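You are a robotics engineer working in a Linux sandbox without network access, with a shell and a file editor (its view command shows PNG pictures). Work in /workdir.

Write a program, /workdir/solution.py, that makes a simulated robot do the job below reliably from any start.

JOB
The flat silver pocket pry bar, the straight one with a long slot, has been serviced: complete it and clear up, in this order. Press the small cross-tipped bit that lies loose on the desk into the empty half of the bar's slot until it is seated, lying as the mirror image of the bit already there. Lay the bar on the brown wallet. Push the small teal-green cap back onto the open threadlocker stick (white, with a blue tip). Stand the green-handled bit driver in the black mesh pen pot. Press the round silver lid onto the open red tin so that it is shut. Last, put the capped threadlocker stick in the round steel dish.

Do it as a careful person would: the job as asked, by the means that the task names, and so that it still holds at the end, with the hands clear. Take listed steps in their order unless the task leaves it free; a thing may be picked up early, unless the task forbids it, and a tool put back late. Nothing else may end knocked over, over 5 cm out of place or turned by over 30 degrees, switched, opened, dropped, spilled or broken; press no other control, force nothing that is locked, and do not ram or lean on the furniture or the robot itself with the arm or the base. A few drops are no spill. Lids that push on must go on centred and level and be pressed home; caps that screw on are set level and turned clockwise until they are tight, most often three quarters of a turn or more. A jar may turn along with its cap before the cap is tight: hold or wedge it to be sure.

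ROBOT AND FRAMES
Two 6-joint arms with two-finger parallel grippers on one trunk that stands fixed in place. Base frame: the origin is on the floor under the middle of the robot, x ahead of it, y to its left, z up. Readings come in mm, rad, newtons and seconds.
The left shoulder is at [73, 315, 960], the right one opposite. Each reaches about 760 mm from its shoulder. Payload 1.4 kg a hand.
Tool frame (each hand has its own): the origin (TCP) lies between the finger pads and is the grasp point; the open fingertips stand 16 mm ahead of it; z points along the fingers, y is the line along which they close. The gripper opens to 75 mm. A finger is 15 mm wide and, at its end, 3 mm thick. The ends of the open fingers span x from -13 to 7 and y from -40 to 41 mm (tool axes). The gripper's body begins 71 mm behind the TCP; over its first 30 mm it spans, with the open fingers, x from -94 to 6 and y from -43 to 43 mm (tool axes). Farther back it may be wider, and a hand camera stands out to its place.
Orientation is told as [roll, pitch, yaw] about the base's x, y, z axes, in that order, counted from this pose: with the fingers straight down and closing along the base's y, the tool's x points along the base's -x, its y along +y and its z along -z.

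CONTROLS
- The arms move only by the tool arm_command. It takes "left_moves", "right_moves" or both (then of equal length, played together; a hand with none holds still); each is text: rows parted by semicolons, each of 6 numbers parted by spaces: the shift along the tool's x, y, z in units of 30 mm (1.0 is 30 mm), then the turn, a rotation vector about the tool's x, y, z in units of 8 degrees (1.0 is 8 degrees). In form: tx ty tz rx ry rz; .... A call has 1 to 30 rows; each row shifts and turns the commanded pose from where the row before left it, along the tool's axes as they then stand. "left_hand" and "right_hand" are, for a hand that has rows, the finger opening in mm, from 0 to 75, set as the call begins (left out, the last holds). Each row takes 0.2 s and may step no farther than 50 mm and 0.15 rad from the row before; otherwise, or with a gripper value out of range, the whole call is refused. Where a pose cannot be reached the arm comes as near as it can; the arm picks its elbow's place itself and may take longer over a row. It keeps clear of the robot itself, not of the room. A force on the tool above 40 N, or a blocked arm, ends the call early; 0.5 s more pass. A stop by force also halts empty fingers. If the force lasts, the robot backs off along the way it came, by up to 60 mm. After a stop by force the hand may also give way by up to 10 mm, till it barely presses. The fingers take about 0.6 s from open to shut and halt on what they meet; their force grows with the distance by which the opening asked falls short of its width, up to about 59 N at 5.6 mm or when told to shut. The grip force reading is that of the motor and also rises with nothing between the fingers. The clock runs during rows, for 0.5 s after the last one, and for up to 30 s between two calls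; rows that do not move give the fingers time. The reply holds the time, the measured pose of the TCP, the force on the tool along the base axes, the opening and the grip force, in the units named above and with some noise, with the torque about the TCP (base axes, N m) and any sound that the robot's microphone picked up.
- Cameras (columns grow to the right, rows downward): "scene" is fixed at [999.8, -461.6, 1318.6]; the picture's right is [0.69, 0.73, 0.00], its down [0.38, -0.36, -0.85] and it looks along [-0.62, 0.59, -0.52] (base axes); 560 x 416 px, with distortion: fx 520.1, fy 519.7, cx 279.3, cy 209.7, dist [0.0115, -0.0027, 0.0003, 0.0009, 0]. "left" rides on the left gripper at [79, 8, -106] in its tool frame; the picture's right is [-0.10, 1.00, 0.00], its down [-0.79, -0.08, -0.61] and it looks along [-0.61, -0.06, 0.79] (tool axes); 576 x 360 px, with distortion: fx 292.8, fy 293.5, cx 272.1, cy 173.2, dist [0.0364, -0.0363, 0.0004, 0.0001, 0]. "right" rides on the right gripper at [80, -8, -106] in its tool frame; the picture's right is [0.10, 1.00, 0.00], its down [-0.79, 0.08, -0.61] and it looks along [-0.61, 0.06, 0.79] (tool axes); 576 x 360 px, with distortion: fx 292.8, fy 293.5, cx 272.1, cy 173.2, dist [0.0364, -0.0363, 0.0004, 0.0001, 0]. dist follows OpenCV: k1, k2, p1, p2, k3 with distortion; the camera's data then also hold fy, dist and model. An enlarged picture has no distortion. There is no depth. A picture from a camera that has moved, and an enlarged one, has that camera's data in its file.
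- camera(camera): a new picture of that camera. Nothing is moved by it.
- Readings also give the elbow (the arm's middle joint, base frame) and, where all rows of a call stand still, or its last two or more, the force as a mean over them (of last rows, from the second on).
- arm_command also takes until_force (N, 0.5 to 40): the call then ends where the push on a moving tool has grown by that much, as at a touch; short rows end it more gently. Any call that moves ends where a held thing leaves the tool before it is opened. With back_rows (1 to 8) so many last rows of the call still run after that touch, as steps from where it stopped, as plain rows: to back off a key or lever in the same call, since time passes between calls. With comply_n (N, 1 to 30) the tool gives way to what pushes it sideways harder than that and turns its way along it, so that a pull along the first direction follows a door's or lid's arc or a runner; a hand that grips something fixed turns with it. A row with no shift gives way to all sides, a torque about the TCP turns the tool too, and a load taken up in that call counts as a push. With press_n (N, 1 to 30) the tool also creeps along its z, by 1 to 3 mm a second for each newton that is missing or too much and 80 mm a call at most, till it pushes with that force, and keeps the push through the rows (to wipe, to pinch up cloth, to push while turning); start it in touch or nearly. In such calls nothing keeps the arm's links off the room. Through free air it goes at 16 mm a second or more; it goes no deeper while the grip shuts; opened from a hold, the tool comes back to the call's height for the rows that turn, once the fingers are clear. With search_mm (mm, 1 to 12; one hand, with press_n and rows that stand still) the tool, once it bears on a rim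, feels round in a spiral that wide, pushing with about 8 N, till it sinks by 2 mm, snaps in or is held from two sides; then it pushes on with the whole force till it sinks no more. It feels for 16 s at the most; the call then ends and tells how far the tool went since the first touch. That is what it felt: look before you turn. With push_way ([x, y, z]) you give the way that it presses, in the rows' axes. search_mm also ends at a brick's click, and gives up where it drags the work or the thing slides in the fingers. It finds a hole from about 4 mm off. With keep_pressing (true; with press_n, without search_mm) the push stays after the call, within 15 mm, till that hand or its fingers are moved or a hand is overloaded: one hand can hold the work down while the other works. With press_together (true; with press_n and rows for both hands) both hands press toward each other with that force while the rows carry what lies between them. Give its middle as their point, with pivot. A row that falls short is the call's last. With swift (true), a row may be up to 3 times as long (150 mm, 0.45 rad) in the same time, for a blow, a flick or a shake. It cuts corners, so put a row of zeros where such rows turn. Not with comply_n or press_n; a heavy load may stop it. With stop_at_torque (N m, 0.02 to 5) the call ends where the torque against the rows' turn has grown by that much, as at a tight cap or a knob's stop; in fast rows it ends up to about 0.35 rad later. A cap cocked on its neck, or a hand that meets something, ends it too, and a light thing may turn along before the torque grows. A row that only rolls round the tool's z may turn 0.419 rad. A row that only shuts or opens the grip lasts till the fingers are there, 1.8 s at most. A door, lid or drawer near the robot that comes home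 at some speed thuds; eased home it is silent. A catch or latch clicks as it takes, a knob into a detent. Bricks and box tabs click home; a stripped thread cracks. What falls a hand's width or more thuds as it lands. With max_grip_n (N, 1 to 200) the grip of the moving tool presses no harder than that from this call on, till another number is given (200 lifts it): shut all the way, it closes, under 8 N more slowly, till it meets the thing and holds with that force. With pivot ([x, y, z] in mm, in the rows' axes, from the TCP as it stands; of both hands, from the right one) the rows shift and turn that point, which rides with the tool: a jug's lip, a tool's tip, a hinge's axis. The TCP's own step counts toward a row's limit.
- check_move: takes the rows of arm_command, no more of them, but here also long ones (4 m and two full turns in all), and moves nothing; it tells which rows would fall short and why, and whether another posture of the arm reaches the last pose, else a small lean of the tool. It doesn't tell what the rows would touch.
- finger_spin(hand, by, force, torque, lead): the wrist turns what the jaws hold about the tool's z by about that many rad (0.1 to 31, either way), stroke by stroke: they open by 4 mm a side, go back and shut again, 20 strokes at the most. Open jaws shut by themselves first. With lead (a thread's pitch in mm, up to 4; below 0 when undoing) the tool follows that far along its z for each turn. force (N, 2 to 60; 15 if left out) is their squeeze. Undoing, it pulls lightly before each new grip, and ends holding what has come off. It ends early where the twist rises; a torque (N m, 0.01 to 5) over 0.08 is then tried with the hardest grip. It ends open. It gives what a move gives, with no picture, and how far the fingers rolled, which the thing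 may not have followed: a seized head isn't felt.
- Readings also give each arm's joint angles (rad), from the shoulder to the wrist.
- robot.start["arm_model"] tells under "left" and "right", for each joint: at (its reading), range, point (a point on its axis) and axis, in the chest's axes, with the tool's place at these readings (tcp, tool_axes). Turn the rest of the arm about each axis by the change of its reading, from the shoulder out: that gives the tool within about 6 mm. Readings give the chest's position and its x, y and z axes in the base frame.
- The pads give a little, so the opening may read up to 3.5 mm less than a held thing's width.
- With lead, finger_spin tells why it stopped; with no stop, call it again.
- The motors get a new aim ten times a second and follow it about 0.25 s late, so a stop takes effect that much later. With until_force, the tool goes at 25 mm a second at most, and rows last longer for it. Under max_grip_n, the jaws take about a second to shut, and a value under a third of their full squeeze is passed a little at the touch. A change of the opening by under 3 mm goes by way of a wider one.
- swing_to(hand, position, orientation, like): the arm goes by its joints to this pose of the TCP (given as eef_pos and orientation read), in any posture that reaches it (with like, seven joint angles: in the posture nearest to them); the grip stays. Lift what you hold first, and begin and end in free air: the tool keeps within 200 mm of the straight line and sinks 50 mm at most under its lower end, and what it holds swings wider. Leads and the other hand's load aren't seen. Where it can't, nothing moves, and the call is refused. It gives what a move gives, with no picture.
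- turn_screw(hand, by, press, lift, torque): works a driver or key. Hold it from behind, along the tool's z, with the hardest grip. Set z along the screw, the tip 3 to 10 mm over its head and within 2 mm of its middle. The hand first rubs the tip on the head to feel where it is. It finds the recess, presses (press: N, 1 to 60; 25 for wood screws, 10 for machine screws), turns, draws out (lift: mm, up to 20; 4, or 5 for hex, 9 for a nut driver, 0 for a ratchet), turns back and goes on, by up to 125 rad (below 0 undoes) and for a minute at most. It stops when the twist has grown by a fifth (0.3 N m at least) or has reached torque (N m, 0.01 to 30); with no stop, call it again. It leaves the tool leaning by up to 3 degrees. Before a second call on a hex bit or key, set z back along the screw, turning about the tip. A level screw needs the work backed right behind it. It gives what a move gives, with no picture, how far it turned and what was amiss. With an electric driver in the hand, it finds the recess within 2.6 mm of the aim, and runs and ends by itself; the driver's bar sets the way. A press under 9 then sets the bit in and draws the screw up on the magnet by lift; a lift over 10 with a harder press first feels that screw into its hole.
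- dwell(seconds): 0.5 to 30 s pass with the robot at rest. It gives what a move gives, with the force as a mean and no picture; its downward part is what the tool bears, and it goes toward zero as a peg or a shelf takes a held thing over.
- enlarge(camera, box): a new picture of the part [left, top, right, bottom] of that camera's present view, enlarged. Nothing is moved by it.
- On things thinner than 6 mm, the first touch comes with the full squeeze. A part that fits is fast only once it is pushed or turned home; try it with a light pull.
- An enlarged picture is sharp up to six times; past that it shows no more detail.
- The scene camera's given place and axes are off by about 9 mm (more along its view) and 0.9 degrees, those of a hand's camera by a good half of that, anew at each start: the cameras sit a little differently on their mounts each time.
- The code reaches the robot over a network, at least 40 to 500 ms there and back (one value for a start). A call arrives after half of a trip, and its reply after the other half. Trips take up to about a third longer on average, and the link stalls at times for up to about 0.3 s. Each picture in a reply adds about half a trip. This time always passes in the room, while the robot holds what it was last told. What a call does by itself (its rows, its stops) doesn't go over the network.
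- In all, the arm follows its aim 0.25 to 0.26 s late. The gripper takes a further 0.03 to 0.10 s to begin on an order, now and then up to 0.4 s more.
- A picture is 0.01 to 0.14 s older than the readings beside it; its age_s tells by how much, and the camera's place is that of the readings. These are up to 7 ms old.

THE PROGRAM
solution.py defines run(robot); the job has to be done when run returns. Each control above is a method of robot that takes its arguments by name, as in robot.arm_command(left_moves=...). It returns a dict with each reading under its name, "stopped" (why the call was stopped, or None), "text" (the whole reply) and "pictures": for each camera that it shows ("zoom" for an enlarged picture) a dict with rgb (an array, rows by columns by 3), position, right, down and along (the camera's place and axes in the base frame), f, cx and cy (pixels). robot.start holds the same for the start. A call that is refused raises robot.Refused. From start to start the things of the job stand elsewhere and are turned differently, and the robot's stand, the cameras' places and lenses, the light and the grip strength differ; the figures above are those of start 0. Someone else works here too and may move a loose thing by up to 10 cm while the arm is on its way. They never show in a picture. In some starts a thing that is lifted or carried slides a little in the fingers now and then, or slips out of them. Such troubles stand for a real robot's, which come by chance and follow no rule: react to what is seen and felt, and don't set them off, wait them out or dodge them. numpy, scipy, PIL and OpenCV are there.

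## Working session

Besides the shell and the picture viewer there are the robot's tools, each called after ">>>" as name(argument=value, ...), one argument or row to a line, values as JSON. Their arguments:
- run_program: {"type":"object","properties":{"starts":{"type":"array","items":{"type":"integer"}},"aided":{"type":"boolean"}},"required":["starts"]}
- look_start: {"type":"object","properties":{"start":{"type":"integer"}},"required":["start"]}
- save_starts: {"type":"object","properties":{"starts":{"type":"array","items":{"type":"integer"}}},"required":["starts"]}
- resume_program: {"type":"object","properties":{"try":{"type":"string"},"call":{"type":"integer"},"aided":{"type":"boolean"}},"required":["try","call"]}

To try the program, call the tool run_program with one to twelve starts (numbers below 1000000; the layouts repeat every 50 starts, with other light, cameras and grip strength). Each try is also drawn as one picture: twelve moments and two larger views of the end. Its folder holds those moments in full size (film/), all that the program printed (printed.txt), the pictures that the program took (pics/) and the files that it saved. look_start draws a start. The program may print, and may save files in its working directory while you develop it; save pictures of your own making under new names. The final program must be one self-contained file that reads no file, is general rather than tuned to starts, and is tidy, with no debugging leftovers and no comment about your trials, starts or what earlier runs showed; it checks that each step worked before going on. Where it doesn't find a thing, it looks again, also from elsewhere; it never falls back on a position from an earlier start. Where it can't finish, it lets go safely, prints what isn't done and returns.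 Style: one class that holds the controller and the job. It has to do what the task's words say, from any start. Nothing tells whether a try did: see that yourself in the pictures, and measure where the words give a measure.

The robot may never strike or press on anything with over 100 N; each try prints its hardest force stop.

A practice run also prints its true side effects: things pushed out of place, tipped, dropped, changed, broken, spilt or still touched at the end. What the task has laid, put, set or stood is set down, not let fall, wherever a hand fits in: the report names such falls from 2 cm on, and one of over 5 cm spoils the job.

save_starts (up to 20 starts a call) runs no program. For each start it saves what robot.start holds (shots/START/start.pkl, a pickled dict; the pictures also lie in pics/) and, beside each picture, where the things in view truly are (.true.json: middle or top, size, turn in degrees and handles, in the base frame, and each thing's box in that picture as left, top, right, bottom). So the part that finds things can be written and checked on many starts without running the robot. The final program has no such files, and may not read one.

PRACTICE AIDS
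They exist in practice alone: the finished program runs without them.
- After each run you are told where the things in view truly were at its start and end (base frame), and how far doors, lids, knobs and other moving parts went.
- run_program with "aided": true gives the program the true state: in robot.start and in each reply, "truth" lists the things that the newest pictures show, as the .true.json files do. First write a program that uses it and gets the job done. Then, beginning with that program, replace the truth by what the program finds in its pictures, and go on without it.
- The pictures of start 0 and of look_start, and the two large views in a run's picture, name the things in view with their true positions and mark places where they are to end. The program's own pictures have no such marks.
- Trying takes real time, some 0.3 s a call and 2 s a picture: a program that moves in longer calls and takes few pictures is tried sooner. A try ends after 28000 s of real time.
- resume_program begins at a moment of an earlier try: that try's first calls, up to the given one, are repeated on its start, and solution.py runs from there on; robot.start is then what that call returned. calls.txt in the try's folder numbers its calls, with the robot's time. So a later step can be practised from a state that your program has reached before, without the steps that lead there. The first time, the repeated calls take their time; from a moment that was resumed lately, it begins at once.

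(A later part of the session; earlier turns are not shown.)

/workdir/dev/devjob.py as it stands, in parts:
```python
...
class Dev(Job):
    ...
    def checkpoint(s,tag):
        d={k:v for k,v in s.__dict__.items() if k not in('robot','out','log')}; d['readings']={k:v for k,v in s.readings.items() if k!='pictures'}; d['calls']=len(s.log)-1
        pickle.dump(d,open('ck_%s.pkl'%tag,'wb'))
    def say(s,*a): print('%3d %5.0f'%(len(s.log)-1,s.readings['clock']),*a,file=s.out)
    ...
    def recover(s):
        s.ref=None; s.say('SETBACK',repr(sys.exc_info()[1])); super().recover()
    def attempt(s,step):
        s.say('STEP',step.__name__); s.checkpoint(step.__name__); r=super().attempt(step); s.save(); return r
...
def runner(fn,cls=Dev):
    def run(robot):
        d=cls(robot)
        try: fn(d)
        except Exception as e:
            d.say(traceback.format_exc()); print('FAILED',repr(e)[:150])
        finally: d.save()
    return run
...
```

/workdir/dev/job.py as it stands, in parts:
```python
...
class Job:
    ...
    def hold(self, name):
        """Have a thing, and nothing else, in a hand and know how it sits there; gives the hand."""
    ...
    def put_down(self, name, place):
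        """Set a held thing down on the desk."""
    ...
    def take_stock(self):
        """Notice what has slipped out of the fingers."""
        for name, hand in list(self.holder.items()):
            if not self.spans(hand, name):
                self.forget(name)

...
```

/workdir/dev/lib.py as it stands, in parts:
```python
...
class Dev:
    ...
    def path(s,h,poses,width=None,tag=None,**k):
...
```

```bash
cd /workdir; cat dev/src/40_see.py dev/src/30_model.py
```

```text
    # ------------------------------------------------------------ fitting outlines

    def as_view(self, hand, camera, picture):
        """A picture without distortion, with the posture of the working hand at the time."""
        view, image = self.lens_of(picture), picture["rgb"]
        if "dist" in picture:
            lens, plain = (np.array([[view.f, 0, picture["cx"]], [0, fy, picture["cy"]], [0, 0, 1]])
                           for fy in (picture["fy"], view.f))
            maps = cv2.initUndistortRectifyMap(lens, np.array(picture["dist"], float), None, plain,
                                               image.shape[1::-1], cv2.CV_32FC1)
            image = cv2.remap(image, *maps, cv2.INTER_CUBIC, borderMode=cv2.BORDER_REPLICATE)
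        view.hand, view.camera, view.width, view.joints = hand, camera, self.width(hand), self.joints(hand)
        if camera == hand:
            tool = self.camera_pose(picture) @ inverse(self.arm[hand].mount)
            view.joints = self.solve(hand, tool)[0] + self.arm[hand].lag
        view.rgb, view.tones, view.fields = image, np.sqrt(image.astype(np.float32) + 4), {}
        view.cues, free = cues(view.tones), np.pad(np.ones(view.size[::-1] - 2, np.uint8), 1)
        load = [carry(self.in_parent(name), SHAPES[name].points) for name in self.held(hand)]
        for part in [PALM, *finger(-1, view.width), *finger(1, view.width), *load]:
            pixels = project(view, carry(inverse(self.eye(view)) @ self.tool(hand, view.joints), part))
            cv2.fillConvexPoly(free, cv2.convexHull(np.int32(pixels)), 0)
        view.free = ramp(cv2.distanceTransform(free, cv2.DIST_L2, 3), 6, 12)
        return view

    def shape_of(self, name, view):
        if name == "fingers":
            return shape([finger(side, view.width)[0] for side in (-1, 1)])
        return SHAPES[name]

    def blockers(self, name, view, state, lifted):
        """The bodies that may stand in front of a thing, each with its pose and a margin."""
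        tool = self.tool(view.hand, view.joints, state)
        parts = [part for side in (-1, 1) for part in finger(side, view.width)[name == "fingers":]]
        bodies = [(solid(part), tool, 0.1 if name in self.holder else 1.0) for part in parts + [PALM]]
        for other in set(self.anchor) - {name, HOMES.get(name) if lifted else None}:
            bodies += [(body, self.pose(other, state, view), 1.0) for body in SHAPES[other].solids]
        return bodies

    def outline(self, name, view, state, pose=None):
        """Points on the edges of a thing that the view should show, and the edges' directions."""
        form, eye = self.shape_of(name, view), self.eye(view, state)
        pose = self.pose(name, state, view) if pose is None else pose
        seen = inverse(eye) @ pose
        lines = list(form.lines)
        for body in form.solids if form.silhouette else ():
            hull = cv2.convexHull(project(view, carry(seen, body.points)).astype(np.float32),
                                  returnPoints=False)[:, 0]
            lines.append((body.points[np.r_[hull, hull[0]]], 0))
        ways = [np.r_[0, np.cumsum(norm(np.diff(project(view, carry(seen, line)), axis=0)))]
                for line, _ in lines]
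        spacing = np.clip(sum(way[-1] for way in ways) / 220, 2.0, 9.0)
        points, directions = [], []
        for (line, half), way in zip(lines, ways):
            marks = np.arange(spacing / 2, way[-1], spacing)
            spots = np.transpose([np.interp(marks, way, values) for values in line.T])
            facing = half * np.sum(spots[:, :2] * (inverse(seen)[:2, 3] - spots[:, :2]), 1) >= 0
            points.append(spots[facing])
            directions.append(np.diff(line, axis=0)[np.searchsorted(way, marks[facing]) - 1])
        points, directions = np.vstack(points), np.vstack(directions)
        pixels = project(view, carry(seen, points))
        shown = np.all((pixels > 4) & (pixels < view.size - 5), 1) & (carry(seen, points)[:, 2] > 30)
        bodies = [(body, pose, -0.3) for body in form.solids if not form.hollow]
        for body, where, margin in bodies + self.blockers(name, view, state, pose[2, 3] > DESK + 1):
            back = inverse(where)
            shown[shown] = ~hidden_by(body, (back @ eye)[:3, 3], carry(back @ pose, points[shown]), margin)
        return points[shown], directions[shown] / norm(directions[shown])[:, None], shown.mean()

    @staticmethod
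    def traced(view, seen, points, directions):
        """Pixels and normals of an outline."""
        pixels = project(view, carry(seen, points))
        along = project(view, carry(seen, points + 0.05 * directions)) - pixels
        return pixels, along[:, ::-1] * [-1, 1] / np.maximum(norm(along), 1e-9)[:, None]

    @staticmethod
    def slide_outline(view, pixels, normals, motions, reach, shrink):
        """Shift an outline, and turn and stretch it by its likely motions, onto the edges."""
        if shrink not in view.fields:
            small = cv2.resize(view.tones, None, fx=1 / shrink, fy=1 / shrink, interpolation=cv2.INTER_AREA)
            view.fields[shrink] = edge_field(small)
        reach, pad = int(np.ceil(reach / shrink)), int(np.ceil(reach / shrink)) + 1
        field = np.pad(view.fields[shrink].transpose(2, 0, 1), ((0, 0), (pad, pad), (pad, pad)))
        windows = sliding_window_view(field, (2 * reach + 1,) * 2, (1, 2))
        bends, sizes, _ = np.linalg.svd((motions - motions.mean(0)).reshape(-1, 6), full_matrices=False)
        bends = (bends * sizes).T[:2].reshape(2, -1, 2)
        counts = np.minimum(1.3 * norm(bends).max(1) / shrink, [14, 4]).astype(int)
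        wanted, best = doubled(normals).T.astype(np.float32).ravel() / len(pixels), (-np.inf, pixels)
        for amounts in zip(*combinations(*(np.arange(-n, n + 1) * 2.5 / (n + 0.5) for n in counts))):
            bent = pixels + np.tensordot(amounts, bends, 1)
            column, row = np.clip(np.round((bent + 0.5) / shrink + 0.5), 0, np.array(windows.shape[2:0:-1]) - 1).T
            scores = wanted @ windows[:, row.astype(int), column.astype(int)].reshape(len(wanted), -1)
            score = scores.max() - 0.003 * np.dot(amounts, amounts)
            if score > best[0]:
                best = score, bent + shrink * (np.array(divmod(scores.argmax(), 2 * reach + 1))[::-1] - reach)
        return best

    @staticmethod
    def nearest_edges(view, pixels, normals, reach):
        """How far along its normal the edge lies from each pixel, and how clear it is (0 to 1)."""
        offsets = np.arange(-10, 10.01, 0.25)
        across = pixels[:, None] + offsets[:, None] * normals[:, None]
        along = normals[:, None, ::-1] * [-1, 1] * min(view.f / 500, 2.0)
        profile = sum(sample(view.tones, across + k * along) for k in range(-2, 3)) / 5
        profile = cv2.GaussianBlur(profile, (15, 1), 2.5)
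        slope = norm(np.gradient(profile, axis=1)) * 4
        peaks = (slope >= np.roll(slope, 1, 1)) & (slope > np.roll(slope, -1, 1))
        clear = slope ** 2 / (slope ** 2 + (2 * np.median(slope) + 0.03) ** 2)
        best = (peaks * np.sqrt(slope) * clear * np.exp(-0.5 * (offsets / reach) ** 2)).argmax(1)
        return offsets[best], clear[np.arange(len(best)), best]

    def seen_pose(self, name, view, state):
        """A thing's pose in the camera's frame, and how it changes with the state."""
        return self.linearise(lambda states: nudged(
            inverse(self.eye(view, states)) @ self.pose(name, states, view), states[:, self.part["glance"]]), state)

    def glance(self, name, view):
        """Make room in the filter for the error of one more fit, which is largest in depth."""
        self.visit(view.hand, view.joints)
        ray, grain = (inverse(self.eye(view)) @ self.pose(name, None, view))[:3, 3], self.shape_of(name, view).grain
        cover = np.diag(np.r_[np.full(3, 0.5 * grain), np.full(3, 0.7 * DEG)] ** 2)
        cover[:3, :3] += np.outer(ray, ray) * 0.012 ** 2
        self.reset("glance", cover)

    def weigh(self, state, slopes, rows, misses, weights):
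        """The filter's answer to misses in a picture, which were measured at this state."""
        facts, spread = rows.T @ (weights[:, None] * rows), slopes @ self.cover @ slopes.T
        gain = self.cover @ slopes.T @ np.linalg.inv(np.eye(6) + facts @ spread)
        step = gain @ (rows.T @ (weights * misses) + facts @ slopes @ (state - self.state))
        cover, moved = self.cover - gain @ facts @ slopes @ self.cover, slopes @ step
        return SimpleNamespace(state=self.state + step, cover=(cover + cover.T) / 2, anchor=dict(self.anchor),
                               surprise=moved @ np.linalg.solve(spread, moved))

    def pin(self, name, view, point, pixel, error):
        """Fit one point of a thing to a pixel, which may be off by this error (mm)."""
        self.glance(name, view)
        state = self.state
        for _ in range(3):
            seen, slopes = self.seen_pose(name, view, state)
            spot = carry(seen, point)
            fit = self.weigh(state, slopes, pixel_motion(view, spot, seen[:3, 3])[0], pixel - project(view, spot)[0],
                             np.full(2, (spot[0, 2] / view.f / error) ** 2))
            state = fit.state
        return fit

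    def match(self, name, view, reach=1.5):
        """Fit a thing's outline to a view, within reach (mm) of where it may be.

        Gives the filter's state as this would leave it, how well the outline lies on edges,
        and the surprise at the result; None if too little of the thing is in view.
        """
        self.glance(name, view)
        state = self.state
        seen, slopes = self.seen_pose(name, view, state)
        points, directions, share = self.outline(name, view, state)
        if len(points) < 12 or share < 0.12:
            return None
        depth = carry(seen, points)[:, 2].mean()
        pixels, normals = self.traced(view, seen, points, directions)
        motions = pixel_motion(view, carry(seen, points), seen[:3, 3]) @ np.linalg.cholesky(
            slopes @ self.cover @ slopes.T)
        reach = min(reach * view.f / depth + 2.5 * norm(motions.mean(0)).max(), 30 * view.f / depth)
        shrink = max(round(self.shape_of(name, view).grain * view.f / depth), int(reach / 45) + 1)
        score, goal = self.slide_outline(view, pixels, normals, motions, reach, shrink)
        for search in (0, 0, 3.5, 2.5, 2.0, 1.5):
            if search in (3.5, 2.0):
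                points, directions, share = self.outline(name, view, state)
                if len(points) < 12:
                    return None
            pixels, normals = self.traced(view, seen, points, directions)
            rows = pixel_motion(view, carry(seen, points), seen[:3, 3])
            trust = 24 / max(len(points), 24) / (0.4 ** 2 + (0.12 * view.f / depth) ** 2)
            if search:
                misses, clear = self.nearest_edges(view, pixels, normals, search)
                rows, left = np.einsum("nk,nkj->nj", normals, rows), misses
                for _ in range(3):
                    fit = self.weigh(state, slopes, rows, misses, trust * clear / (1 + (2 * left / search) ** 2) ** 2)
                    left = misses - rows @ slopes @ (fit.state - state)
            else:
                fit = self.weigh(state, slopes, rows.reshape(-1, 6), (goal - pixels).ravel(),
                                 np.full(goal.size, trust / 4))
            state = fit.state
            seen, slopes = self.seen_pose(name, view, state)
        fit.score, fit.share, fit.expected = score, share, name in self.holder or reach * depth / view.f < 4
        fit.quality = np.mean(clear * (abs(left) < 0.7 + 0.1 * view.f / depth))
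        return fit



# ---------------------------------------------------------------- the robot

# The state of the filter. For each arm: offsets and gravity flex of the joints, the pose of
# its foot and of its camera, and a small error that belongs to the present posture alone. Then
# come the poses of the scene camera and of each thing, and the "glance": the error of a single
# fit to a single picture.
OFFSET, FLEX, FOOT, MOUNT, LOCAL = (slice(k, k + 6) for k in range(0, 30, 6))
ARM_SPREAD = np.r_[np.array([0.5, 0.6, 0.7, 4.0, 1.3, 2.2]) * DEG,
                   np.array([0, 0.025, 0.04, 0.12, 0.2, 0]) * DEG,
                   1.5, 1.5, 1.5, 0.2 * DEG, 0.4 * DEG, 0,
                   5, 5, 5, np.full(3, 0.5 * DEG),
                   np.full(3, 0.7), np.full(3, 0.16 * DEG)]
USUAL_FLEX = np.array([0, 0.06, 0.07, 0.26, 0.7, 0]) * DEG
USUAL_TILT = np.array([0, -1.1, 0]) * DEG
USUAL_POSTURE = np.array([0, 0.468, 1.63, 1.045, 1.57, 0])
SCENE_SPREAD = np.r_[np.full(3, 10.0), np.full(3, 0.9 * DEG)]
TAKEN = np.r_[1.5, 0.5, 1.0, 1.5 * DEG, 3 * DEG, 1.5 * DEG]
SLID = np.r_[1.0, 0.2, 1.0, 0.5 * DEG, 2 * DEG, 0.5 * DEG]
PLACED = np.r_[2, 2, 2, np.full(3, 4 * DEG)]
SHIFTED = np.r_[4, 4, 0, 0, 0, 4 * DEG]
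LYING = np.r_[7, 7, 0.1, 0.2 * DEG, 0.2 * DEG, 5 * DEG]
LOST = np.r_[100, 100, LYING[2:]]

# The joints: their play, how far a command has to lead them to break loose and to keep them
# going, how much one jog scatters, and their stiffness in N mm per rad.
PLAY = np.array([0.155, 0.05, 0.01, 0.02, 0.07, 0.08]) * DEG
STICKING = np.array([0.4, 1.0, 0.8, 0.55, 0.5, 0.6]) * DEG + PLAY
SLIDING = np.array([0.15, 0.6, 0.45, 0.35, 0.3, 0.25]) * DEG + PLAY
JUMP = np.array([0.1, 0.16, 0.16, 0.13, 0.13, 0.2]) * DEG
STIFFNESS = np.array([80, 80, 80, 10, 10, 10]) * 1000.0
STRETCHED = 42 * DEG
LASTING_LEAD, BRIEF_LEAD = 90.0, 200.0
ROW_UNITS = np.r_[np.full(3, 30.0), np.full(3, 8 * DEG)]


class Setback(Exception):
    """A step that did not go as planned."""


class Job:
    def __init__(self, robot):
        self.robot = robot
        self.readings = dict(robot.start)
        self.arm = {hand: self.read_arm(hand) for hand in HANDS}
        self.part = {hand: slice(30 * k, 30 * k + 30) for k, hand in enumerate(HANDS)}
        self.part |= {name: slice(60 + 6 * k, 66 + 6 * k) for k, name in enumerate(["scene", *SHAPES, "glance"])}
        self.state = np.zeros(self.part["glance"].stop)
        self.cover = np.diag(np.r_[ARM_SPREAD, ARM_SPREAD, SCENE_SPREAD, self.state[66:]] ** 2)
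        self.scene = self.camera_pose(self.readings["pictures"]["scene"])
        self.lens = {camera: self.lens_of(picture) for camera, picture in self.readings["pictures"].items()}
        self.anchor = {}
        self.holder = {}
        self.last_seen = {}
        self.taken_at = {}
        self.mishaps = []
        self.snapped = False

    # ------------------------------------------------------------ kinematics

    def read_arm(self, hand):
        """What the start tells of an arm, and what the program has to remember of it."""
        model, chest = self.readings["arm_model"][hand], np.array(self.readings["chest position"])
        axes = np.array(model["axis"])[JOINTS]
        tool_axes = Rotation.from_matrix(np.transpose(model["tool_axes"])).as_matrix()
        arm = SimpleNamespace(at=np.array(model["at"])[JOINTS], axes=axes / norm(axes)[:, None],
                              limits=np.array(model["range"])[JOINTS],
                              points=np.array(model["point"])[JOINTS] + chest,
                              tool=frame(model["tcp"] + chest, tool_axes))
        arm.mount = inverse(arm.tool) @ self.camera_pose(self.readings["pictures"][hand])
        arm.aim, arm.seen_from, arm.side = arm.tool, arm.at, np.sign(arm.points[0, 1])
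        arm.opening, arm.parked = 75.0, False
        arm.jog, arm.bias = np.tile(STICKING + SLIDING, (2, 1)) / 2, np.zeros(6)
        arm.motors, arm.lag = arm.at, np.zeros(6)
        return arm

    @staticmethod
    def camera_pose(picture):
        axes = np.transpose([picture["right"], picture["down"], picture["along"]])
        return frame(picture["position"], Rotation.from_matrix(axes).as_matrix())

    @staticmethod
    def lens_of(picture):
        return SimpleNamespace(f=picture["f"], centre=np.array([picture["cx"], picture["cy"]]),
                               size=np.array(picture["rgb"].shape[1::-1]))

    def links(self, hand, joints):
        """How each link has moved since the start, at these joint angles."""
        arm, moved = self.arm[hand], [np.eye(4)]
        for k in range(6):
            moved.append(moved[-1] @ turned(arm.axes[k], joints[..., k] - arm.at[k], arm.points[k]))
        return moved[1:]

    def forward(self, hand, joints):
        return self.links(hand, joints)[-1] @ self.arm[hand].tool

    def jacobian(self, hand, joints, spot=(0, 0, 0)):
        """The change of pose, at a spot on the tool, per radian of each joint."""
        arm, links = self.arm[hand], np.stack(self.links(hand, joints), -3)
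        axes = (links[..., :3, :3] @ arm.axes[..., None])[..., 0]
        levers = carry(links[..., 5, :, :] @ arm.tool, np.array([spot])) - carry(links, arm.points[:, None])[..., 0, :]
        return np.swapaxes(np.concatenate([np.cross(axes, levers), axes], -1), -1, -2)

    def solve(self, hand, poses, slack=0.0):
        """Joint angles for tool poses, and the room left to the nearest limit (< 0: none).

        The arm stays short of its full stretch by the slack.
        """
        arm = self.arm[hand]
        foot, pitch_axis, swing_axis, roll_axis = arm.points[0], *arm.axes[[1, 4, 5]]
        wrist = arm.points[5] + roll_axis * ((arm.points[4] - arm.points[5]) @ roll_axis)
        ahead = np.cross(pitch_axis, Z)
        shoulder, elbow, pitch, end = ((p - foot) @ ahead + 1j * p[2] for p in (*arm.points[1:4], wrist))
        upper, fore, last = elbow - shoulder, pitch - elbow, end - pitch

        moved = poses @ inverse(arm.tool)
        goal = moved[..., :3, :3] @ wrist + moved[..., :3, 3]
        azimuth = heading(goal - foot)
        along = poses[..., :3, 2]
        down = along[..., 0] * np.cos(azimuth) + along[..., 1] * np.sin(azimuth) + 1j * along[..., 2]
        down = down / np.maximum(abs(down), 1e-9)
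        span = norm((goal - foot)[..., :2]) + 1j * goal[..., 2] - abs(last) * down - shoulder
        spare = abs(upper) + abs(fore) - abs(span) - slack
        span = span * (1 + np.minimum(spare, 0) / abs(span))
        cosine = (abs(span) ** 2 + abs(upper) ** 2 - abs(fore) ** 2) / (2 * abs(span) * abs(upper))
        new_upper = abs(upper) * np.exp(1j * (np.angle(span) + np.arccos(np.clip(cosine, -1, 1))))
        first, second, third = (np.angle(old / new) for old, new in (
            (upper, new_upper), (fore, span - new_upper), (last, down + 1e-12)))
        swing = azimuth - heading(ahead)
        rest = inverse(turned(Z, swing) @ turned(pitch_axis, third))[..., :3, :3] @ moved[..., :3, :3]
        rolled, swung = rest @ roll_axis, swing_axis @ rest
        joints = arm.at + np.stack([
            swing * arm.axes[0, 2], first, second - first, third - second,
            np.arctan2(np.cross(roll_axis, rolled) @ swing_axis, rolled @ roll_axis),
            np.arctan2(np.cross(swung, swing_axis) @ roll_axis, swung @ swing_axis)], -1)
        middle, half = arm.limits.mean(1), np.diff(arm.limits)[:, 0] / 2
        joints = middle + wrap(joints - middle)
        room = (half - abs(joints - middle) - [0, 0, 0.15, 0, 0.15, 0]).min(-1)
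        return joints, np.minimum(room, (spare + 4) / 150)

    def gravity_torques(self, hand, joints):
        """Roughly what each joint bears, in N m."""
        arm, links = self.arm[hand], self.links(hand, joints)
        spots = [(link @ np.r_[point, 1])[..., :3] for link, point in zip(links, arm.points)]
        palm = (links[5] @ arm.tool @ [-44, 0, -90, 1])[..., :3]
        masses = [(1.4, (spots[1] + spots[2]) / 2), (1.0, (spots[2] + spots[3]) / 2),
                  (0.45, spots[4]), (0.4, spots[5]), (0.9, palm)]
        return np.stack([sum(np.cross(spot - spots[k], -0.0098 * kg * Z) for kg, spot in masses[max(k - 1, 0):])
                         [..., None, :] @ (links[k][..., :3, :3] @ arm.axes[k])[..., None]
                         for k in range(6)], -1)[..., 0, 0, :]

    # ------------------------------------------------------------ the filter

    def read_pose(self, hand):
        axes = Rotation.from_euler("xyz", self.readings[hand + "_orientation"]).as_matrix()
        return frame(self.readings[hand + "_eef_pos"], axes) @ pointing(0.0)

    def joints(self, hand):
        """The joint angles behind the play of the gears."""
        return self.arm[hand].motors + self.arm[hand].lag

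    def width(self, hand):
        """The opening of the fingers; free ones are where they were sent."""
        reading, asked = self.readings[hand + "_width"], self.arm[hand].opening
        return asked if abs(reading - asked) < 0.8 else reading

    def bent(self, hand, joints, error, turns=0.0):
        """The tool's pose on a tilted foot, with joints that are offset and give to their load."""
        flex = (USUAL_FLEX + error[..., FLEX]) * self.gravity_torques(hand, joints)
        foot = self.arm[hand].points[0]
        tilt = frame(foot, spin(USUAL_TILT + error[..., FOOT][..., 3:])) @ frame(-foot)
        return tilt @ self.forward(hand, joints + error[..., OFFSET] + flex + turns)

    def trim(self, hand, error):
        """The shift by which the arm is trimmed so that, in its usual posture, the tool's place reads true."""
        miss = self.forward(hand, USUAL_POSTURE) - self.bent(hand, USUAL_POSTURE, error)
        return miss[..., :3, 3] + error[..., FOOT][..., :3]

    def tool(self, hand, joints=None, state=None):
        """Where the tool truly is when the joints read so."""
        joints = self.joints(hand) if joints is None else joints
        error = (self.state if state is None else state)[..., self.part[hand]]
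        slopes = self.jacobian(hand, joints) * np.repeat([1, 200], 3)[:, None]
        back = np.swapaxes(slopes, -1, -2)
        turns = np.linalg.solve(back @ slopes + 100 * np.eye(6), back[..., :3]) @ self.trim(hand, error)[..., None]
        return nudged(self.bent(hand, joints, error, turns[..., 0]), error[..., LOCAL])

    def joints_for(self, hand, poses, rounds=4):
        """The readings at which the tool truly has these poses, and the room left."""
        wanted = poses @ inverse(self.tool(hand)) @ self.read_pose(hand)
        slack = 4 + 0.6 * norm(self.trim(hand, self.state[self.part[hand]]))
        for _ in range(rounds):
            joints = self.solve(hand, wanted, slack)[0]
            wanted = nudged(poses, change_from(self.tool(hand, joints), self.forward(hand, joints)))
        return self.solve(hand, wanted, slack)

    def eye(self, view, state=None):
        state = self.state if state is None else state
        if view.camera == "scene":
            return nudged(self.scene, state[..., self.part["scene"]])
        mount = nudged(self.arm[view.hand].mount, state[..., self.part[view.hand]][..., MOUNT])
        return self.tool(view.hand, view.joints, state) @ mount

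    def in_parent(self, name, state=None):
        """A thing's pose in the base frame or, while it is held, in the tool's frame."""
        return nudged(self.anchor[name], (self.state if state is None else state)[..., self.part[name]])

    def pose(self, name, state=None, view=None):
        if name == "fingers":
            return self.tool(view.hand, view.joints, state)
        hand = self.holder.get(name)
        if hand is None:
            return self.in_parent(name, state)
        joints = view.joints if view and view.hand == hand else None
        return self.tool(hand, joints, state) @ self.in_parent(name, state)

    def linearise(self, pose_of, state):
        """A pose that depends on the state, and how it changes with it."""
        step = 1e-5
        poses = pose_of(state + step * np.eye(len(state) + 1, len(state), -1))
        return poses[0], change_from(poses[0], poses[1:]).T / step

    def belief(self):
        return SimpleNamespace(state=self.state.copy(), cover=self.cover.copy(), anchor=dict(self.anchor))

    def accept(self, belief):
        self.state, self.cover, self.anchor = belief.state.copy(), belief.cover.copy(), dict(belief.anchor)

    def believe(self, name, pose, spread=LYING):
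        """Start afresh with a thing at this pose in its parent's frame."""
        self.anchor[name] = pose
        self.reset(name, np.diag(np.square(spread)))

    def reset(self, name, cover):
        part = self.part[name]
        self.state[part], self.cover[part], self.cover[:, part] = 0, 0, 0
        self.cover[part, part] = cover

    def doubt(self, name, spread):
        self.cover[self.part[name], self.part[name]] += np.diag(np.square(spread))

    def forget(self, name):
        if name in self.anchor:
            self.last_seen[THING[name]] = self.pose(name)[:3, 3]
        self.anchor.pop(name, None)
        self.holder.pop(name, None)

    def visit(self, hand, joints):
        """The error of the last posture fades with the way that the joints have gone."""
        way = norm(joints - self.arm[hand].seen_from)
        keep = np.exp(-way / 0.5) * (1.0 if way < 0.001 else 0.97)
        local = np.arange(len(self.state))[self.part[hand]][LOCAL]
        self.state[local] *= keep
        self.cover[local] *= keep
        self.cover[:, local] *= keep
        self.cover[local, local] += (1 - keep ** 2) * ARM_SPREAD[LOCAL] ** 2
        self.arm[hand].seen_from = joints
```

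```bash
cd /workdir; cat dev/devjob.py dev/raw.py dev/t12.py; head -130 runs/042_start46/calls.txt | cut -c1-170; ls runs/042_start46/pics | head -60; nproc
```

```text
"""dev subclass: logging"""
import sys; sys.path.insert(0,'/workdir/dev')
import importlib.util, pickle, traceback, time, os, shutil
import numpy as np, cv2
import glob
src=''.join(open(f).read() for f in sorted(glob.glob('/workdir/dev/src/*.py')))
open('job_used.py','w').write(src)
spec=importlib.util.spec_from_file_location('job',os.path.abspath('job_used.py')); job=importlib.util.module_from_spec(spec); sys.modules['job']=job; spec.loader.exec_module(job)
from job import *
np.set_printoptions(precision=2,suppress=True,linewidth=200)
NAMES={'bar':'pocket pry bar','bit':'cross bit','wallet':'wallet','cap':'threadlocker cap','stick':'threadlocker stick','driver':'magnetic bit handle','pot':'pen pot','tin':'lever-lid tin','lid':'tin lid','dish':'steel parts dish'}
class Packed:
    def __init__(s,rgb): s.data=cv2.imencode('.png',rgb)[1]
    def __reduce__(s): return (cv2.imdecode,(s.data,1))
class Dev(Job):
    def __init__(s,robot):
        s.log=[('start',{},dict(robot.start),None)]; s.out=open('out.txt','w',buffering=1); s.T={t['name']:t for t in robot.start.get('truth',[])}; s.n=0; s.last_view=None
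        super().__init__(robot)
    def checkpoint(s,tag):
        d={k:v for k,v in s.__dict__.items() if k not in('robot','out','log')}; d['readings']={k:v for k,v in s.readings.items() if k!='pictures'}; d['calls']=len(s.log)-1
        pickle.dump(d,open('ck_%s.pkl'%tag,'wb'))
    def say(s,*a): print('%3d %5.0f'%(len(s.log)-1,s.readings['clock']),*a,file=s.out)
    def call(s,control,**k):
        r=super().call(control,**k)
        for t in r.get('truth',[]): s.T[t['name']]=t
        r2=dict(r)
        if r.get('pictures'): r2['pictures']={c:p|{'rgb':Packed(p['rgb'])} for c,p in r['pictures'].items()}
        s.log.append((control,k,r2,{h:s.arm[h].aim.copy() for h in HANDS}))
        if r.get('stopped'): s.say('STOP',r['text'][:300])
        if r.get('heard'): s.say('SOUND',r['heard'])
        return r
    def true(s,n):
        t=s.T.get(NAMES[n]); return t and '[%d %d %d] %d %d'%(*t['centre'],t['yaw'],t['tilt'])
    def true_pose(s,n):
        t=s.T[NAMES[n]]; return frame([*t['centre'][:2],t['foot_top_z'][0]],spin(Z*(t['yaw']+(180 if n=='bit' else 0))*DEG))
    def match(s,name,view,*a,**k):
        f=super().match(name,view,*a,**k)
        if s.mute or s.quiet and view.f<330: return f
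        if f is None: s.say('match',name,'not in view'); return f
        msg='%s sc%.2f q%.2f sh%.2f su%.0f'%(name,f.score,f.quality,f.share,f.surprise)
        e=''
        if name!='fingers':
            P=s.pose(name,f.state,view); c=carry(P,SHAPES[name].middle if name!='bar' else np.array([0,0,3.5]))[0]
            if name=='lid': c=carry(P,np.array([0,0,3.5]))[0]
            e='est %s %.0f %.0f true %s'%(c.round(1),heading(P[:3,0])/DEG,np.arccos(min(1,P[2,2]))/DEG,s.true(name))
        if THING.get(name)=='cap' and not name.startswith('fallen') and view.camera!='scene' and name not in s.holder:
            seen=inverse(s.eye(view,f.state))@P; v=np.median(sample(view.tones[...,1],project(view,carry(seen,np.array([ring(r,24) for r in (4,8,8.5,9,9.5,10)])))),1); e+=' gape %.2f'%(v[0]/v[1:].max())
        s.say('match',view.camera[0],'f%.0f'%view.f,msg,e)
        if not hasattr(view,'im'):
            view.im=(255*(view.rgb[:,:,::-1]/255)**.7).astype(np.uint8); view.k=len(s.log)-1; view.rows=0
        p,d,_=s.outline(name,view,f.state)
        if len(p):
            for a in project(view,carry(inverse(s.eye(view,f.state))@s.pose(name,f.state,view),p)): cv2.circle(view.im,(int(a[0]*16),int(a[1]*16)),10,(0,255,0) if view.rows%2==0 else (255,0,255),-1,cv2.LINE_AA,4)
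        view.rows+=1; cv2.putText(view.im,msg,(3,14+14*view.rows),0,0.42,(0,255,255),1); os.makedirs('ov',exist_ok=True); cv2.imwrite('ov/%03d.jpg'%view.k,view.im)
        return f
    def settle(s,hand,pose,*a,**k):
        n=len(s.log); e0=change_from(s.tool(hand),pose); r=super().settle(hand,pose,*a,**k); e=change_from(s.tool(hand),pose)
        if r: s.say('settle',len(s.log)-n,'from',e0[:3].round(1),'to',e[:3].round(1),'b',(s.arm[hand].bias[1:4]/DEG).round(1))
        return r
    def play(s,hand,path,**k):
        super().play(hand,path,**k)
        if s.ref is not None: s.say('   ',(carry(s.tool(hand),FINGERTIP)-carry(s.ref,FINGERTIP))[0].round(1),'F',s.readings[hand+'_wrist_force'])
    ref=None
    def descend(s,hand,pose,*a):
        s.ref=pose; r=super().descend(hand,pose,*a); s.ref=None; s.say('descend',r); return r
    def press(s,hand,pose,*a):
        s.ref=pose; r=super().press(hand,pose,*a); s.ref=None; s.say('press',r); return r
    def plan(s,name):
        t=time.time(); m,h,g,v=super().plan(name); s.say('PLAN',m,h,'tilt %.0f'%(np.arccos(min(1,-g[2,2]))/DEG),g[:3,3].round(),'%.1fs'%(time.time()-t),'' if v is None else ('VIA',v[:2,3].round(),round(heading(v[:3,0])/DEG))); return m,h,g,v
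    def rake(s,name):
        s.say('RAKE',name,s.true(name)); super().rake(name); s.say('raked',s.true(name))
    def choose(s,view,guesses,*a):
        s.mute=len(guesses)>4; m=super().choose(view,guesses,*a); s.mute=False
        n=[g[0] for g in guesses if g[0] in s.anchor][:1]
        if len(guesses)>4:
            s.say('CHOOSE',m)
            if n: s.match(n[0],view)
        return m
    mute=False
    def lid_cocked(s,hand):
        r=super().lid_cocked(hand); s.say('CENTRE' if r else 'level',s.offset('lid').round(1),(s.pose('lid')[:2,2]/DEG).round(1),s.true('lid'),s.true('tin')); return r
    def gapes(s,view):
        r=super().gapes(view); s.say('GAPES',r,s.true('cap')); return r
    def turn_over(s,name):
        s.say('STANDUP',name,s.true(name)); super().turn_over(name)
    def outlooks(s,name):
        s.say('SEARCH',name,sys._getframe(1).f_locals.get('shown','')); return super().outlooks(name)
    def take(s,name,hand):
        s.say('TAKE',name,'width',s.width(hand),(inverse(s.tool(hand))@s.pose(name))[:3,3].round(1)); super().take(name,hand)
    def release(s,name,*a):
        h=s.holder[name]; s.say('RELEASE',name,(inverse(s.pose(HOMES[name]))@s.pose(name))[:3,3].round(1) if HOMES.get(name) in s.anchor else ''); super().release(name,*a)
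    def recover(s):
        s.ref=None; s.say('SETBACK',repr(sys.exc_info()[1])); super().recover()
    def attempt(s,step):
        s.say('STEP',step.__name__); s.checkpoint(step.__name__); r=super().attempt(step); s.save(); return r
    def find_all(s):
        s.quiet=True; super().find_all(); s.quiet=False; s.say('found',list(s.anchor))
    quiet=False
    def save(s):
        pickle.dump(s.log,open('log.pkl','wb'))
        pickle.dump({k:getattr(s,k) for k in('state','cover','anchor','holder')},open('state.pkl','wb'))
def runner(fn,cls=Dev):
    def run(robot):
        d=cls(robot)
        try: fn(d)
        except Exception as e:
            d.say(traceback.format_exc()); print('FAILED',repr(e)[:150])
        finally: d.save()
    return run
NAMES['capped stick']='threadlocker stick'
for _k,_v in THING.items(): NAMES[_k]=NAMES[_v]

def resumer(folder,tag,fn):
    """continue from a checkpoint of an earlier try (resume_program at its 'calls')"""
    def run(robot):
        d=Dev.__new__(Dev); d.__dict__.update(pickle.load(open(f'/workdir/runs/{folder}/ck_{tag}.pkl','rb')))
        old,S,C=d.part,d.state,d.cover
        d.part={h:old[h] for h in HANDS}|{n:slice(60+6*k,66+6*k) for k,n in enumerate(['scene',*SHAPES,'glance'])}
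        N=d.part['glance'].stop; a=np.concatenate([np.arange(N)[d.part[n]] for n in old]); b=np.concatenate([np.arange(len(S))[old[n]] for n in old])
        d.state=np.zeros(N); d.cover=np.zeros((N,N)); d.state[a]=S[b]; d.cover[np.ix_(a,a)]=C[np.ix_(b,b)]
        d.robot=robot; d.out=open('out.txt','w',buffering=1); d.log=[None]*(d.calls+1)
        try: fn(d)
        except Exception as e:
            d.say(traceback.format_exc()); print('FAILED',repr(e)[:150])
        finally: d.save()
    return run
"""raw.py run cols scale calls... : raw pictures from log.pkl"""
import sys,pickle,numpy as np,cv2
sys.path.insert(0,'/workdir/dev')
from off import tile,label
ims=[]
a=sys.argv[1:]; cols,sc=int(a[0]),float(a[1]); L=None
for x in a[2:]:
    if 'start' in x: L=pickle.load(open(f'/workdir/runs/{x}/log.pkl','rb')); continue
    im=list(L[int(x)][2]['pictures'].values())[0]['rgb'][:,:,::-1]
    ims.append(label((255*(im/255)**.7).astype(np.uint8).copy(),x))
tile(ims,cols,sc=sc)
from off import *
def restore(run,tag):
    d=Job.__new__(Job); d.__dict__.update(pickle.load(open(f'/workdir/runs/{run}/ck_{tag}.pkl','rb')))
    old,S,C=d.part,d.state,d.cover
    d.part={h:old[h] for h in HANDS}|{n:slice(60+6*k,66+6*k) for k,n in enumerate(['scene',*SHAPES,'glance'])}
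    old={n:v for n,v in old.items() if n in d.part}
    N=d.part['glance'].stop; a=np.concatenate([np.arange(N)[d.part[n]] for n in old]); b=np.concatenate([np.arange(len(S))[old[n]] for n in old])
    d.state=np.zeros(N); d.cover=np.zeros((N,N)); d.state[a]=S[b]; d.cover[np.ix_(a,a)]=C[np.ix_(b,b)]
    return d
if __name__=='__main__':
  run='034_start20'; j=restore(run,'lay_bar'); L=pickle.load(open(f'/workdir/runs/{run}/log.pkl','rb')); j.forget('bar'); ims=[]
  for n,pose in ((108,(484,266,-57)),(110,(488,262,-55)),(112,(482,269,-60)),(115,(588,-80,100)),(117,(450,-200,135)),(144,(443,324,125))):
    _,k,r,_=L[n]; j.readings.update(r); h=k['camera']
    for hh,arm in j.arm.items(): arm.motors=j.solve(hh,j.read_pose(hh))[0]
    v=j.as_view(h,h,r['pictures']['zoom']); P=frame([*pose[:2],DESK],spin(Z*pose[2]*DEG)); out=[]; best=(-1,)
    for kind in ('bar','upturned bar'):
        for t in (0,np.pi):
            j.believe(kind,P@turned(Z,t)); f=j.match(kind,v); m=j.merit(f,.4); out.append('%s %.2f'%(kind[:3],m))
            if f and m>best[0]: best=m,label(draw(j,v,[kind],f.state),kind+' %.2f'%m),j.pose(kind,f.state)[:2,3]
            del j.anchor[kind]
    print(n,out,best[2]); ims.append(best[1])
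  tile(ims[:3],3,sc=.8)
1 1.7 s arm_command
2 3.6 s arm_command
3 6.3 s arm_command
4 9.0 s arm_command
5 9.3 s enlarge
6 11.1 s arm_command
7 11.4 s camera
8 14.5 s arm_command
9 14.9 s camera
10 18.1 s arm_command
11 18.4 s camera
12 21.5 s arm_command
13 21.9 s camera
14 26.0 s arm_command
15 29.3 s arm_command
16 29.7 s enlarge
17 31.5 s arm_command
18 31.8 s camera
19 35.7 s arm_command
20 36.1 s camera
21 38.6 s arm_command
22 39.0 s camera
23 43.9 s arm_command
24 44.2 s camera
25 58.1 s arm_command
26 60.8 s arm_command
27 61.2 s enlarge
28 65.8 s arm_command
29 66.1 s enlarge
30 66.8 s enlarge
31 67.5 s enlarge
32 68.1 s enlarge
33 68.7 s enlarge
34 71.1 s arm_command
35 73.6 s arm_command
36 74.0 s enlarge
37 76.8 s arm_command
38 77.2 s enlarge
39 79.3 s arm_command
40 81.0 s arm_command
41 82.7 s arm_command
42 84.2 s arm_command
43 85.7 s arm_command
44 87.2 s arm_command
45 87.6 s enlarge
46 90.1 s arm_command
47 92.2 s arm_command
48 92.6 s enlarge
49 94.6 s arm_command
50 95.0 s enlarge
51 97.7 s arm_command
52 99.2 s arm_command
53 100.7 s arm_command
54 102.2 s arm_command
55 103.6 s arm_command
56 104.9 s arm_command
57 107.2 s arm_command
58 107.5 s enlarge
59 110.0 s arm_command
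60 112.3 s arm_command
61 124.0 s arm_command
62 126.2 s arm_command
63 126.5 s enlarge
64 129.4 s arm_command
65 129.8 s enlarge
66 131.9 s arm_command
67 133.6 s arm_command
68 135.3 s arm_command
69 137.0 s arm_command
70 138.7 s arm_command
71 140.4 s arm_command
72 141.9 s arm_command
73 143.4 s arm_command
74 144.9 s arm_command
75 145.2 s enlarge
76 148.0 s arm_command
77 150.1 s arm_command
78 150.5 s enlarge
79 152.6 s arm_command
80 152.9 s enlarge
81 155.6 s arm_command
82 157.1 s arm_command
83 158.6 s arm_command
84 160.1 s arm_command
85 161.6 s arm_command
86 162.9 s arm_command
87 165.2 s arm_command
88 165.6 s enlarge
89 167.9 s arm_command
90 170.2 s arm_command
91 188.7 s arm_command
92 191.0 s arm_command
93 191.4 s enlarge
94 194.3 s arm_command
95 195.9 s arm_command
96 196.3 s enlarge
97 198.5 s arm_command
98 200.0 s arm_command
99 201.5 s arm_command
100 203.0 s arm_command
101 203.4 s enlarge
102 206.1 s arm_command
103 208.2 s arm_command
104 208.6 s enlarge
105 210.8 s arm_command
106 211.2 s enlarge
107 213.9 s arm_command
108 215.4 s arm_command
109 216.9 s arm_command
110 218.4 s arm_command
111 219.7 s arm_command
112 222.0 s arm_command
113 222.3 s enlarge
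114 224.8 s arm_command
115 227.0 s arm_command
116 228.7 s arm_command
117 232.8 s arm_command
118 233.2 s enlarge
119 235.6 s arm_command
120 237.9 s arm_command
121 244.5 s arm_command
122 244.9 s camera
123 251.2 s arm_command
124 251.5 s camera
125 256.0 s arm_command
126 261.1 s arm_command
127 261.5 s enlarge
128 264.3 s arm_command
129 264.7 s enlarge
130 268.6 s arm_command
000_left.json
000_left.png
000_right.json
000_right.png
000_scene.json
000_scene.png
006_zoom.json
006_zoom.png
008_left.json
008_left.png
011_left.json
011_left.png
014_left.json
014_left.png
016_left.json
016_left.png
020_zoom.json
020_zoom.png
023_right.json
023_right.png
025_right.json
025_right.png
028_right.json
028_right.png
031_right.json
031_right.png
035_zoom.json
035_zoom.png
038_zoom.json
038_zoom.png
039_zoom.json
039_zoom.png
040_zoom.json
040_zoom.png
041_zoom.json
041_zoom.png
042_zoom.json
042_zoom.png
046_zoom.json
046_zoom.png
049_zoom.json
049_zoom.png
057_zoom.json
057_zoom.png
061_zoom.json
061_zoom.png
063_zoom.json
063_zoom.png
073_zoom.json
073_zoom.png
080_zoom.json
080_zoom.png
082_zoom.json
082_zoom.png
094_zoom.json
094_zoom.png
098_zoom.json
098_zoom.png
100_zoom.json
100_zoom.png
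2
```

```bash
cd /workdir; cat > solution.py <<'E'
import sys; sys.path.insert(0,'/workdir/dev')
from devjob import *
class D2(Dev):
    k=0
    def measure(s,hand,name,camera=None):
        if name in s.holder:
            s.k+=1; s.checkpoint('m%d'%s.k)
        return super().measure(hand,name,camera)
def fn(d):
    d.attempt(d.find_all)
    for _ in range(3):
        try:
            d.hold('bit'); d.say('HELD OK'); d.put_down('bit',d.taken_at['bit'])
        except Setback as e:
            d.recover(); d.take_stock()
run=runner(fn,D2)
E
```

```text
(no output)
```

>>> run_program(
  starts=[46],
  aided=true,
)

```text
start 46: the program ran to its end; ended at 225 s after 114 calls; force stops 0; side effects: none; picture: runs/043_start46/film.png
truly, at the start (base frame, mm): pocket pry bar middle [470.0, 329.0, 764.0], turned -47.0 degrees; wallet middle [535.0, 172.0, 769.0], turned -45.0 degrees; threadlocker stick middle [491.0, -6.0, 794.0], turned -44.0 degrees; magnetic bit handle middle [488.0, -110.0, 771.0], turned 113.0 degrees; pen pot middle [622.0, -190.0, 809.0], turned 75.0 degrees; lever-lid tin middle [421.0, 102.0, 789.0], turned 122.0 degrees; steel parts dish middle [709.0, 35.0, 781.0], turned 122.0 degrees; notch screw middle [446.0, 356.0, 767.0], turned -47.0 degrees; pry bar cover plate middle [462.0, 338.0, 768.0], turned -47.0 degrees; socket-end screw middle [429.0, 374.0, 767.0], turned -47.0 degrees; flat bit middle [463.0, 337.0, 766.0], turned -47.0 degrees; tip-end screw middle [503.0, 293.0, 767.0], turned -47.0 degrees; cross bit middle [400.0, 202.0, 763.0], turned -45.0 degrees; tin lid middle [276.0, 106.0, 764.0], turned -45.0 degrees; threadlocker cap middle [562.0, -74.0, 772.0], turned -45.0 degrees; bunch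 of keys middle [629.0, 544.0, 763.0], turned -15.0 degrees
truly, at the end (base frame, mm): pocket pry bar middle [470.0, 329.0, 764.0], turned -47.0 degrees; wallet middle [535.0, 172.0, 769.0], turned -45.0 degrees; threadlocker stick middle [491.0, -6.0, 794.0], turned -44.0 degrees; magnetic bit handle middle [488.0, -110.0, 771.0], turned 113.0 degrees; pen pot middle [622.0, -190.0, 809.0], turned 75.0 degrees; lever-lid tin middle [421.0, 102.0, 789.0], turned 122.0 degrees; steel parts dish middle [709.0, 35.0, 781.0], turned 122.0 degrees; cross bit middle [386.0, 189.0, 763.0], turned -43.0 degrees; tin lid middle [276.0, 106.0, 764.0], turned -45.0 degrees; pry bar cover plate middle [462.0, 338.0, 768.0], turned -47.0 degrees; flat bit middle [463.0, 337.0, 766.0], turned -47.0 degrees; threadlocker cap middle [562.0, -74.0, 772.0], turned -45.0 degrees; wristwatch middle [743.0, 403.0, 765.0], turned -48.0 degrees; size eight star bit middle [816.0, 134.0, 783.0], turned 45.0 degrees
```

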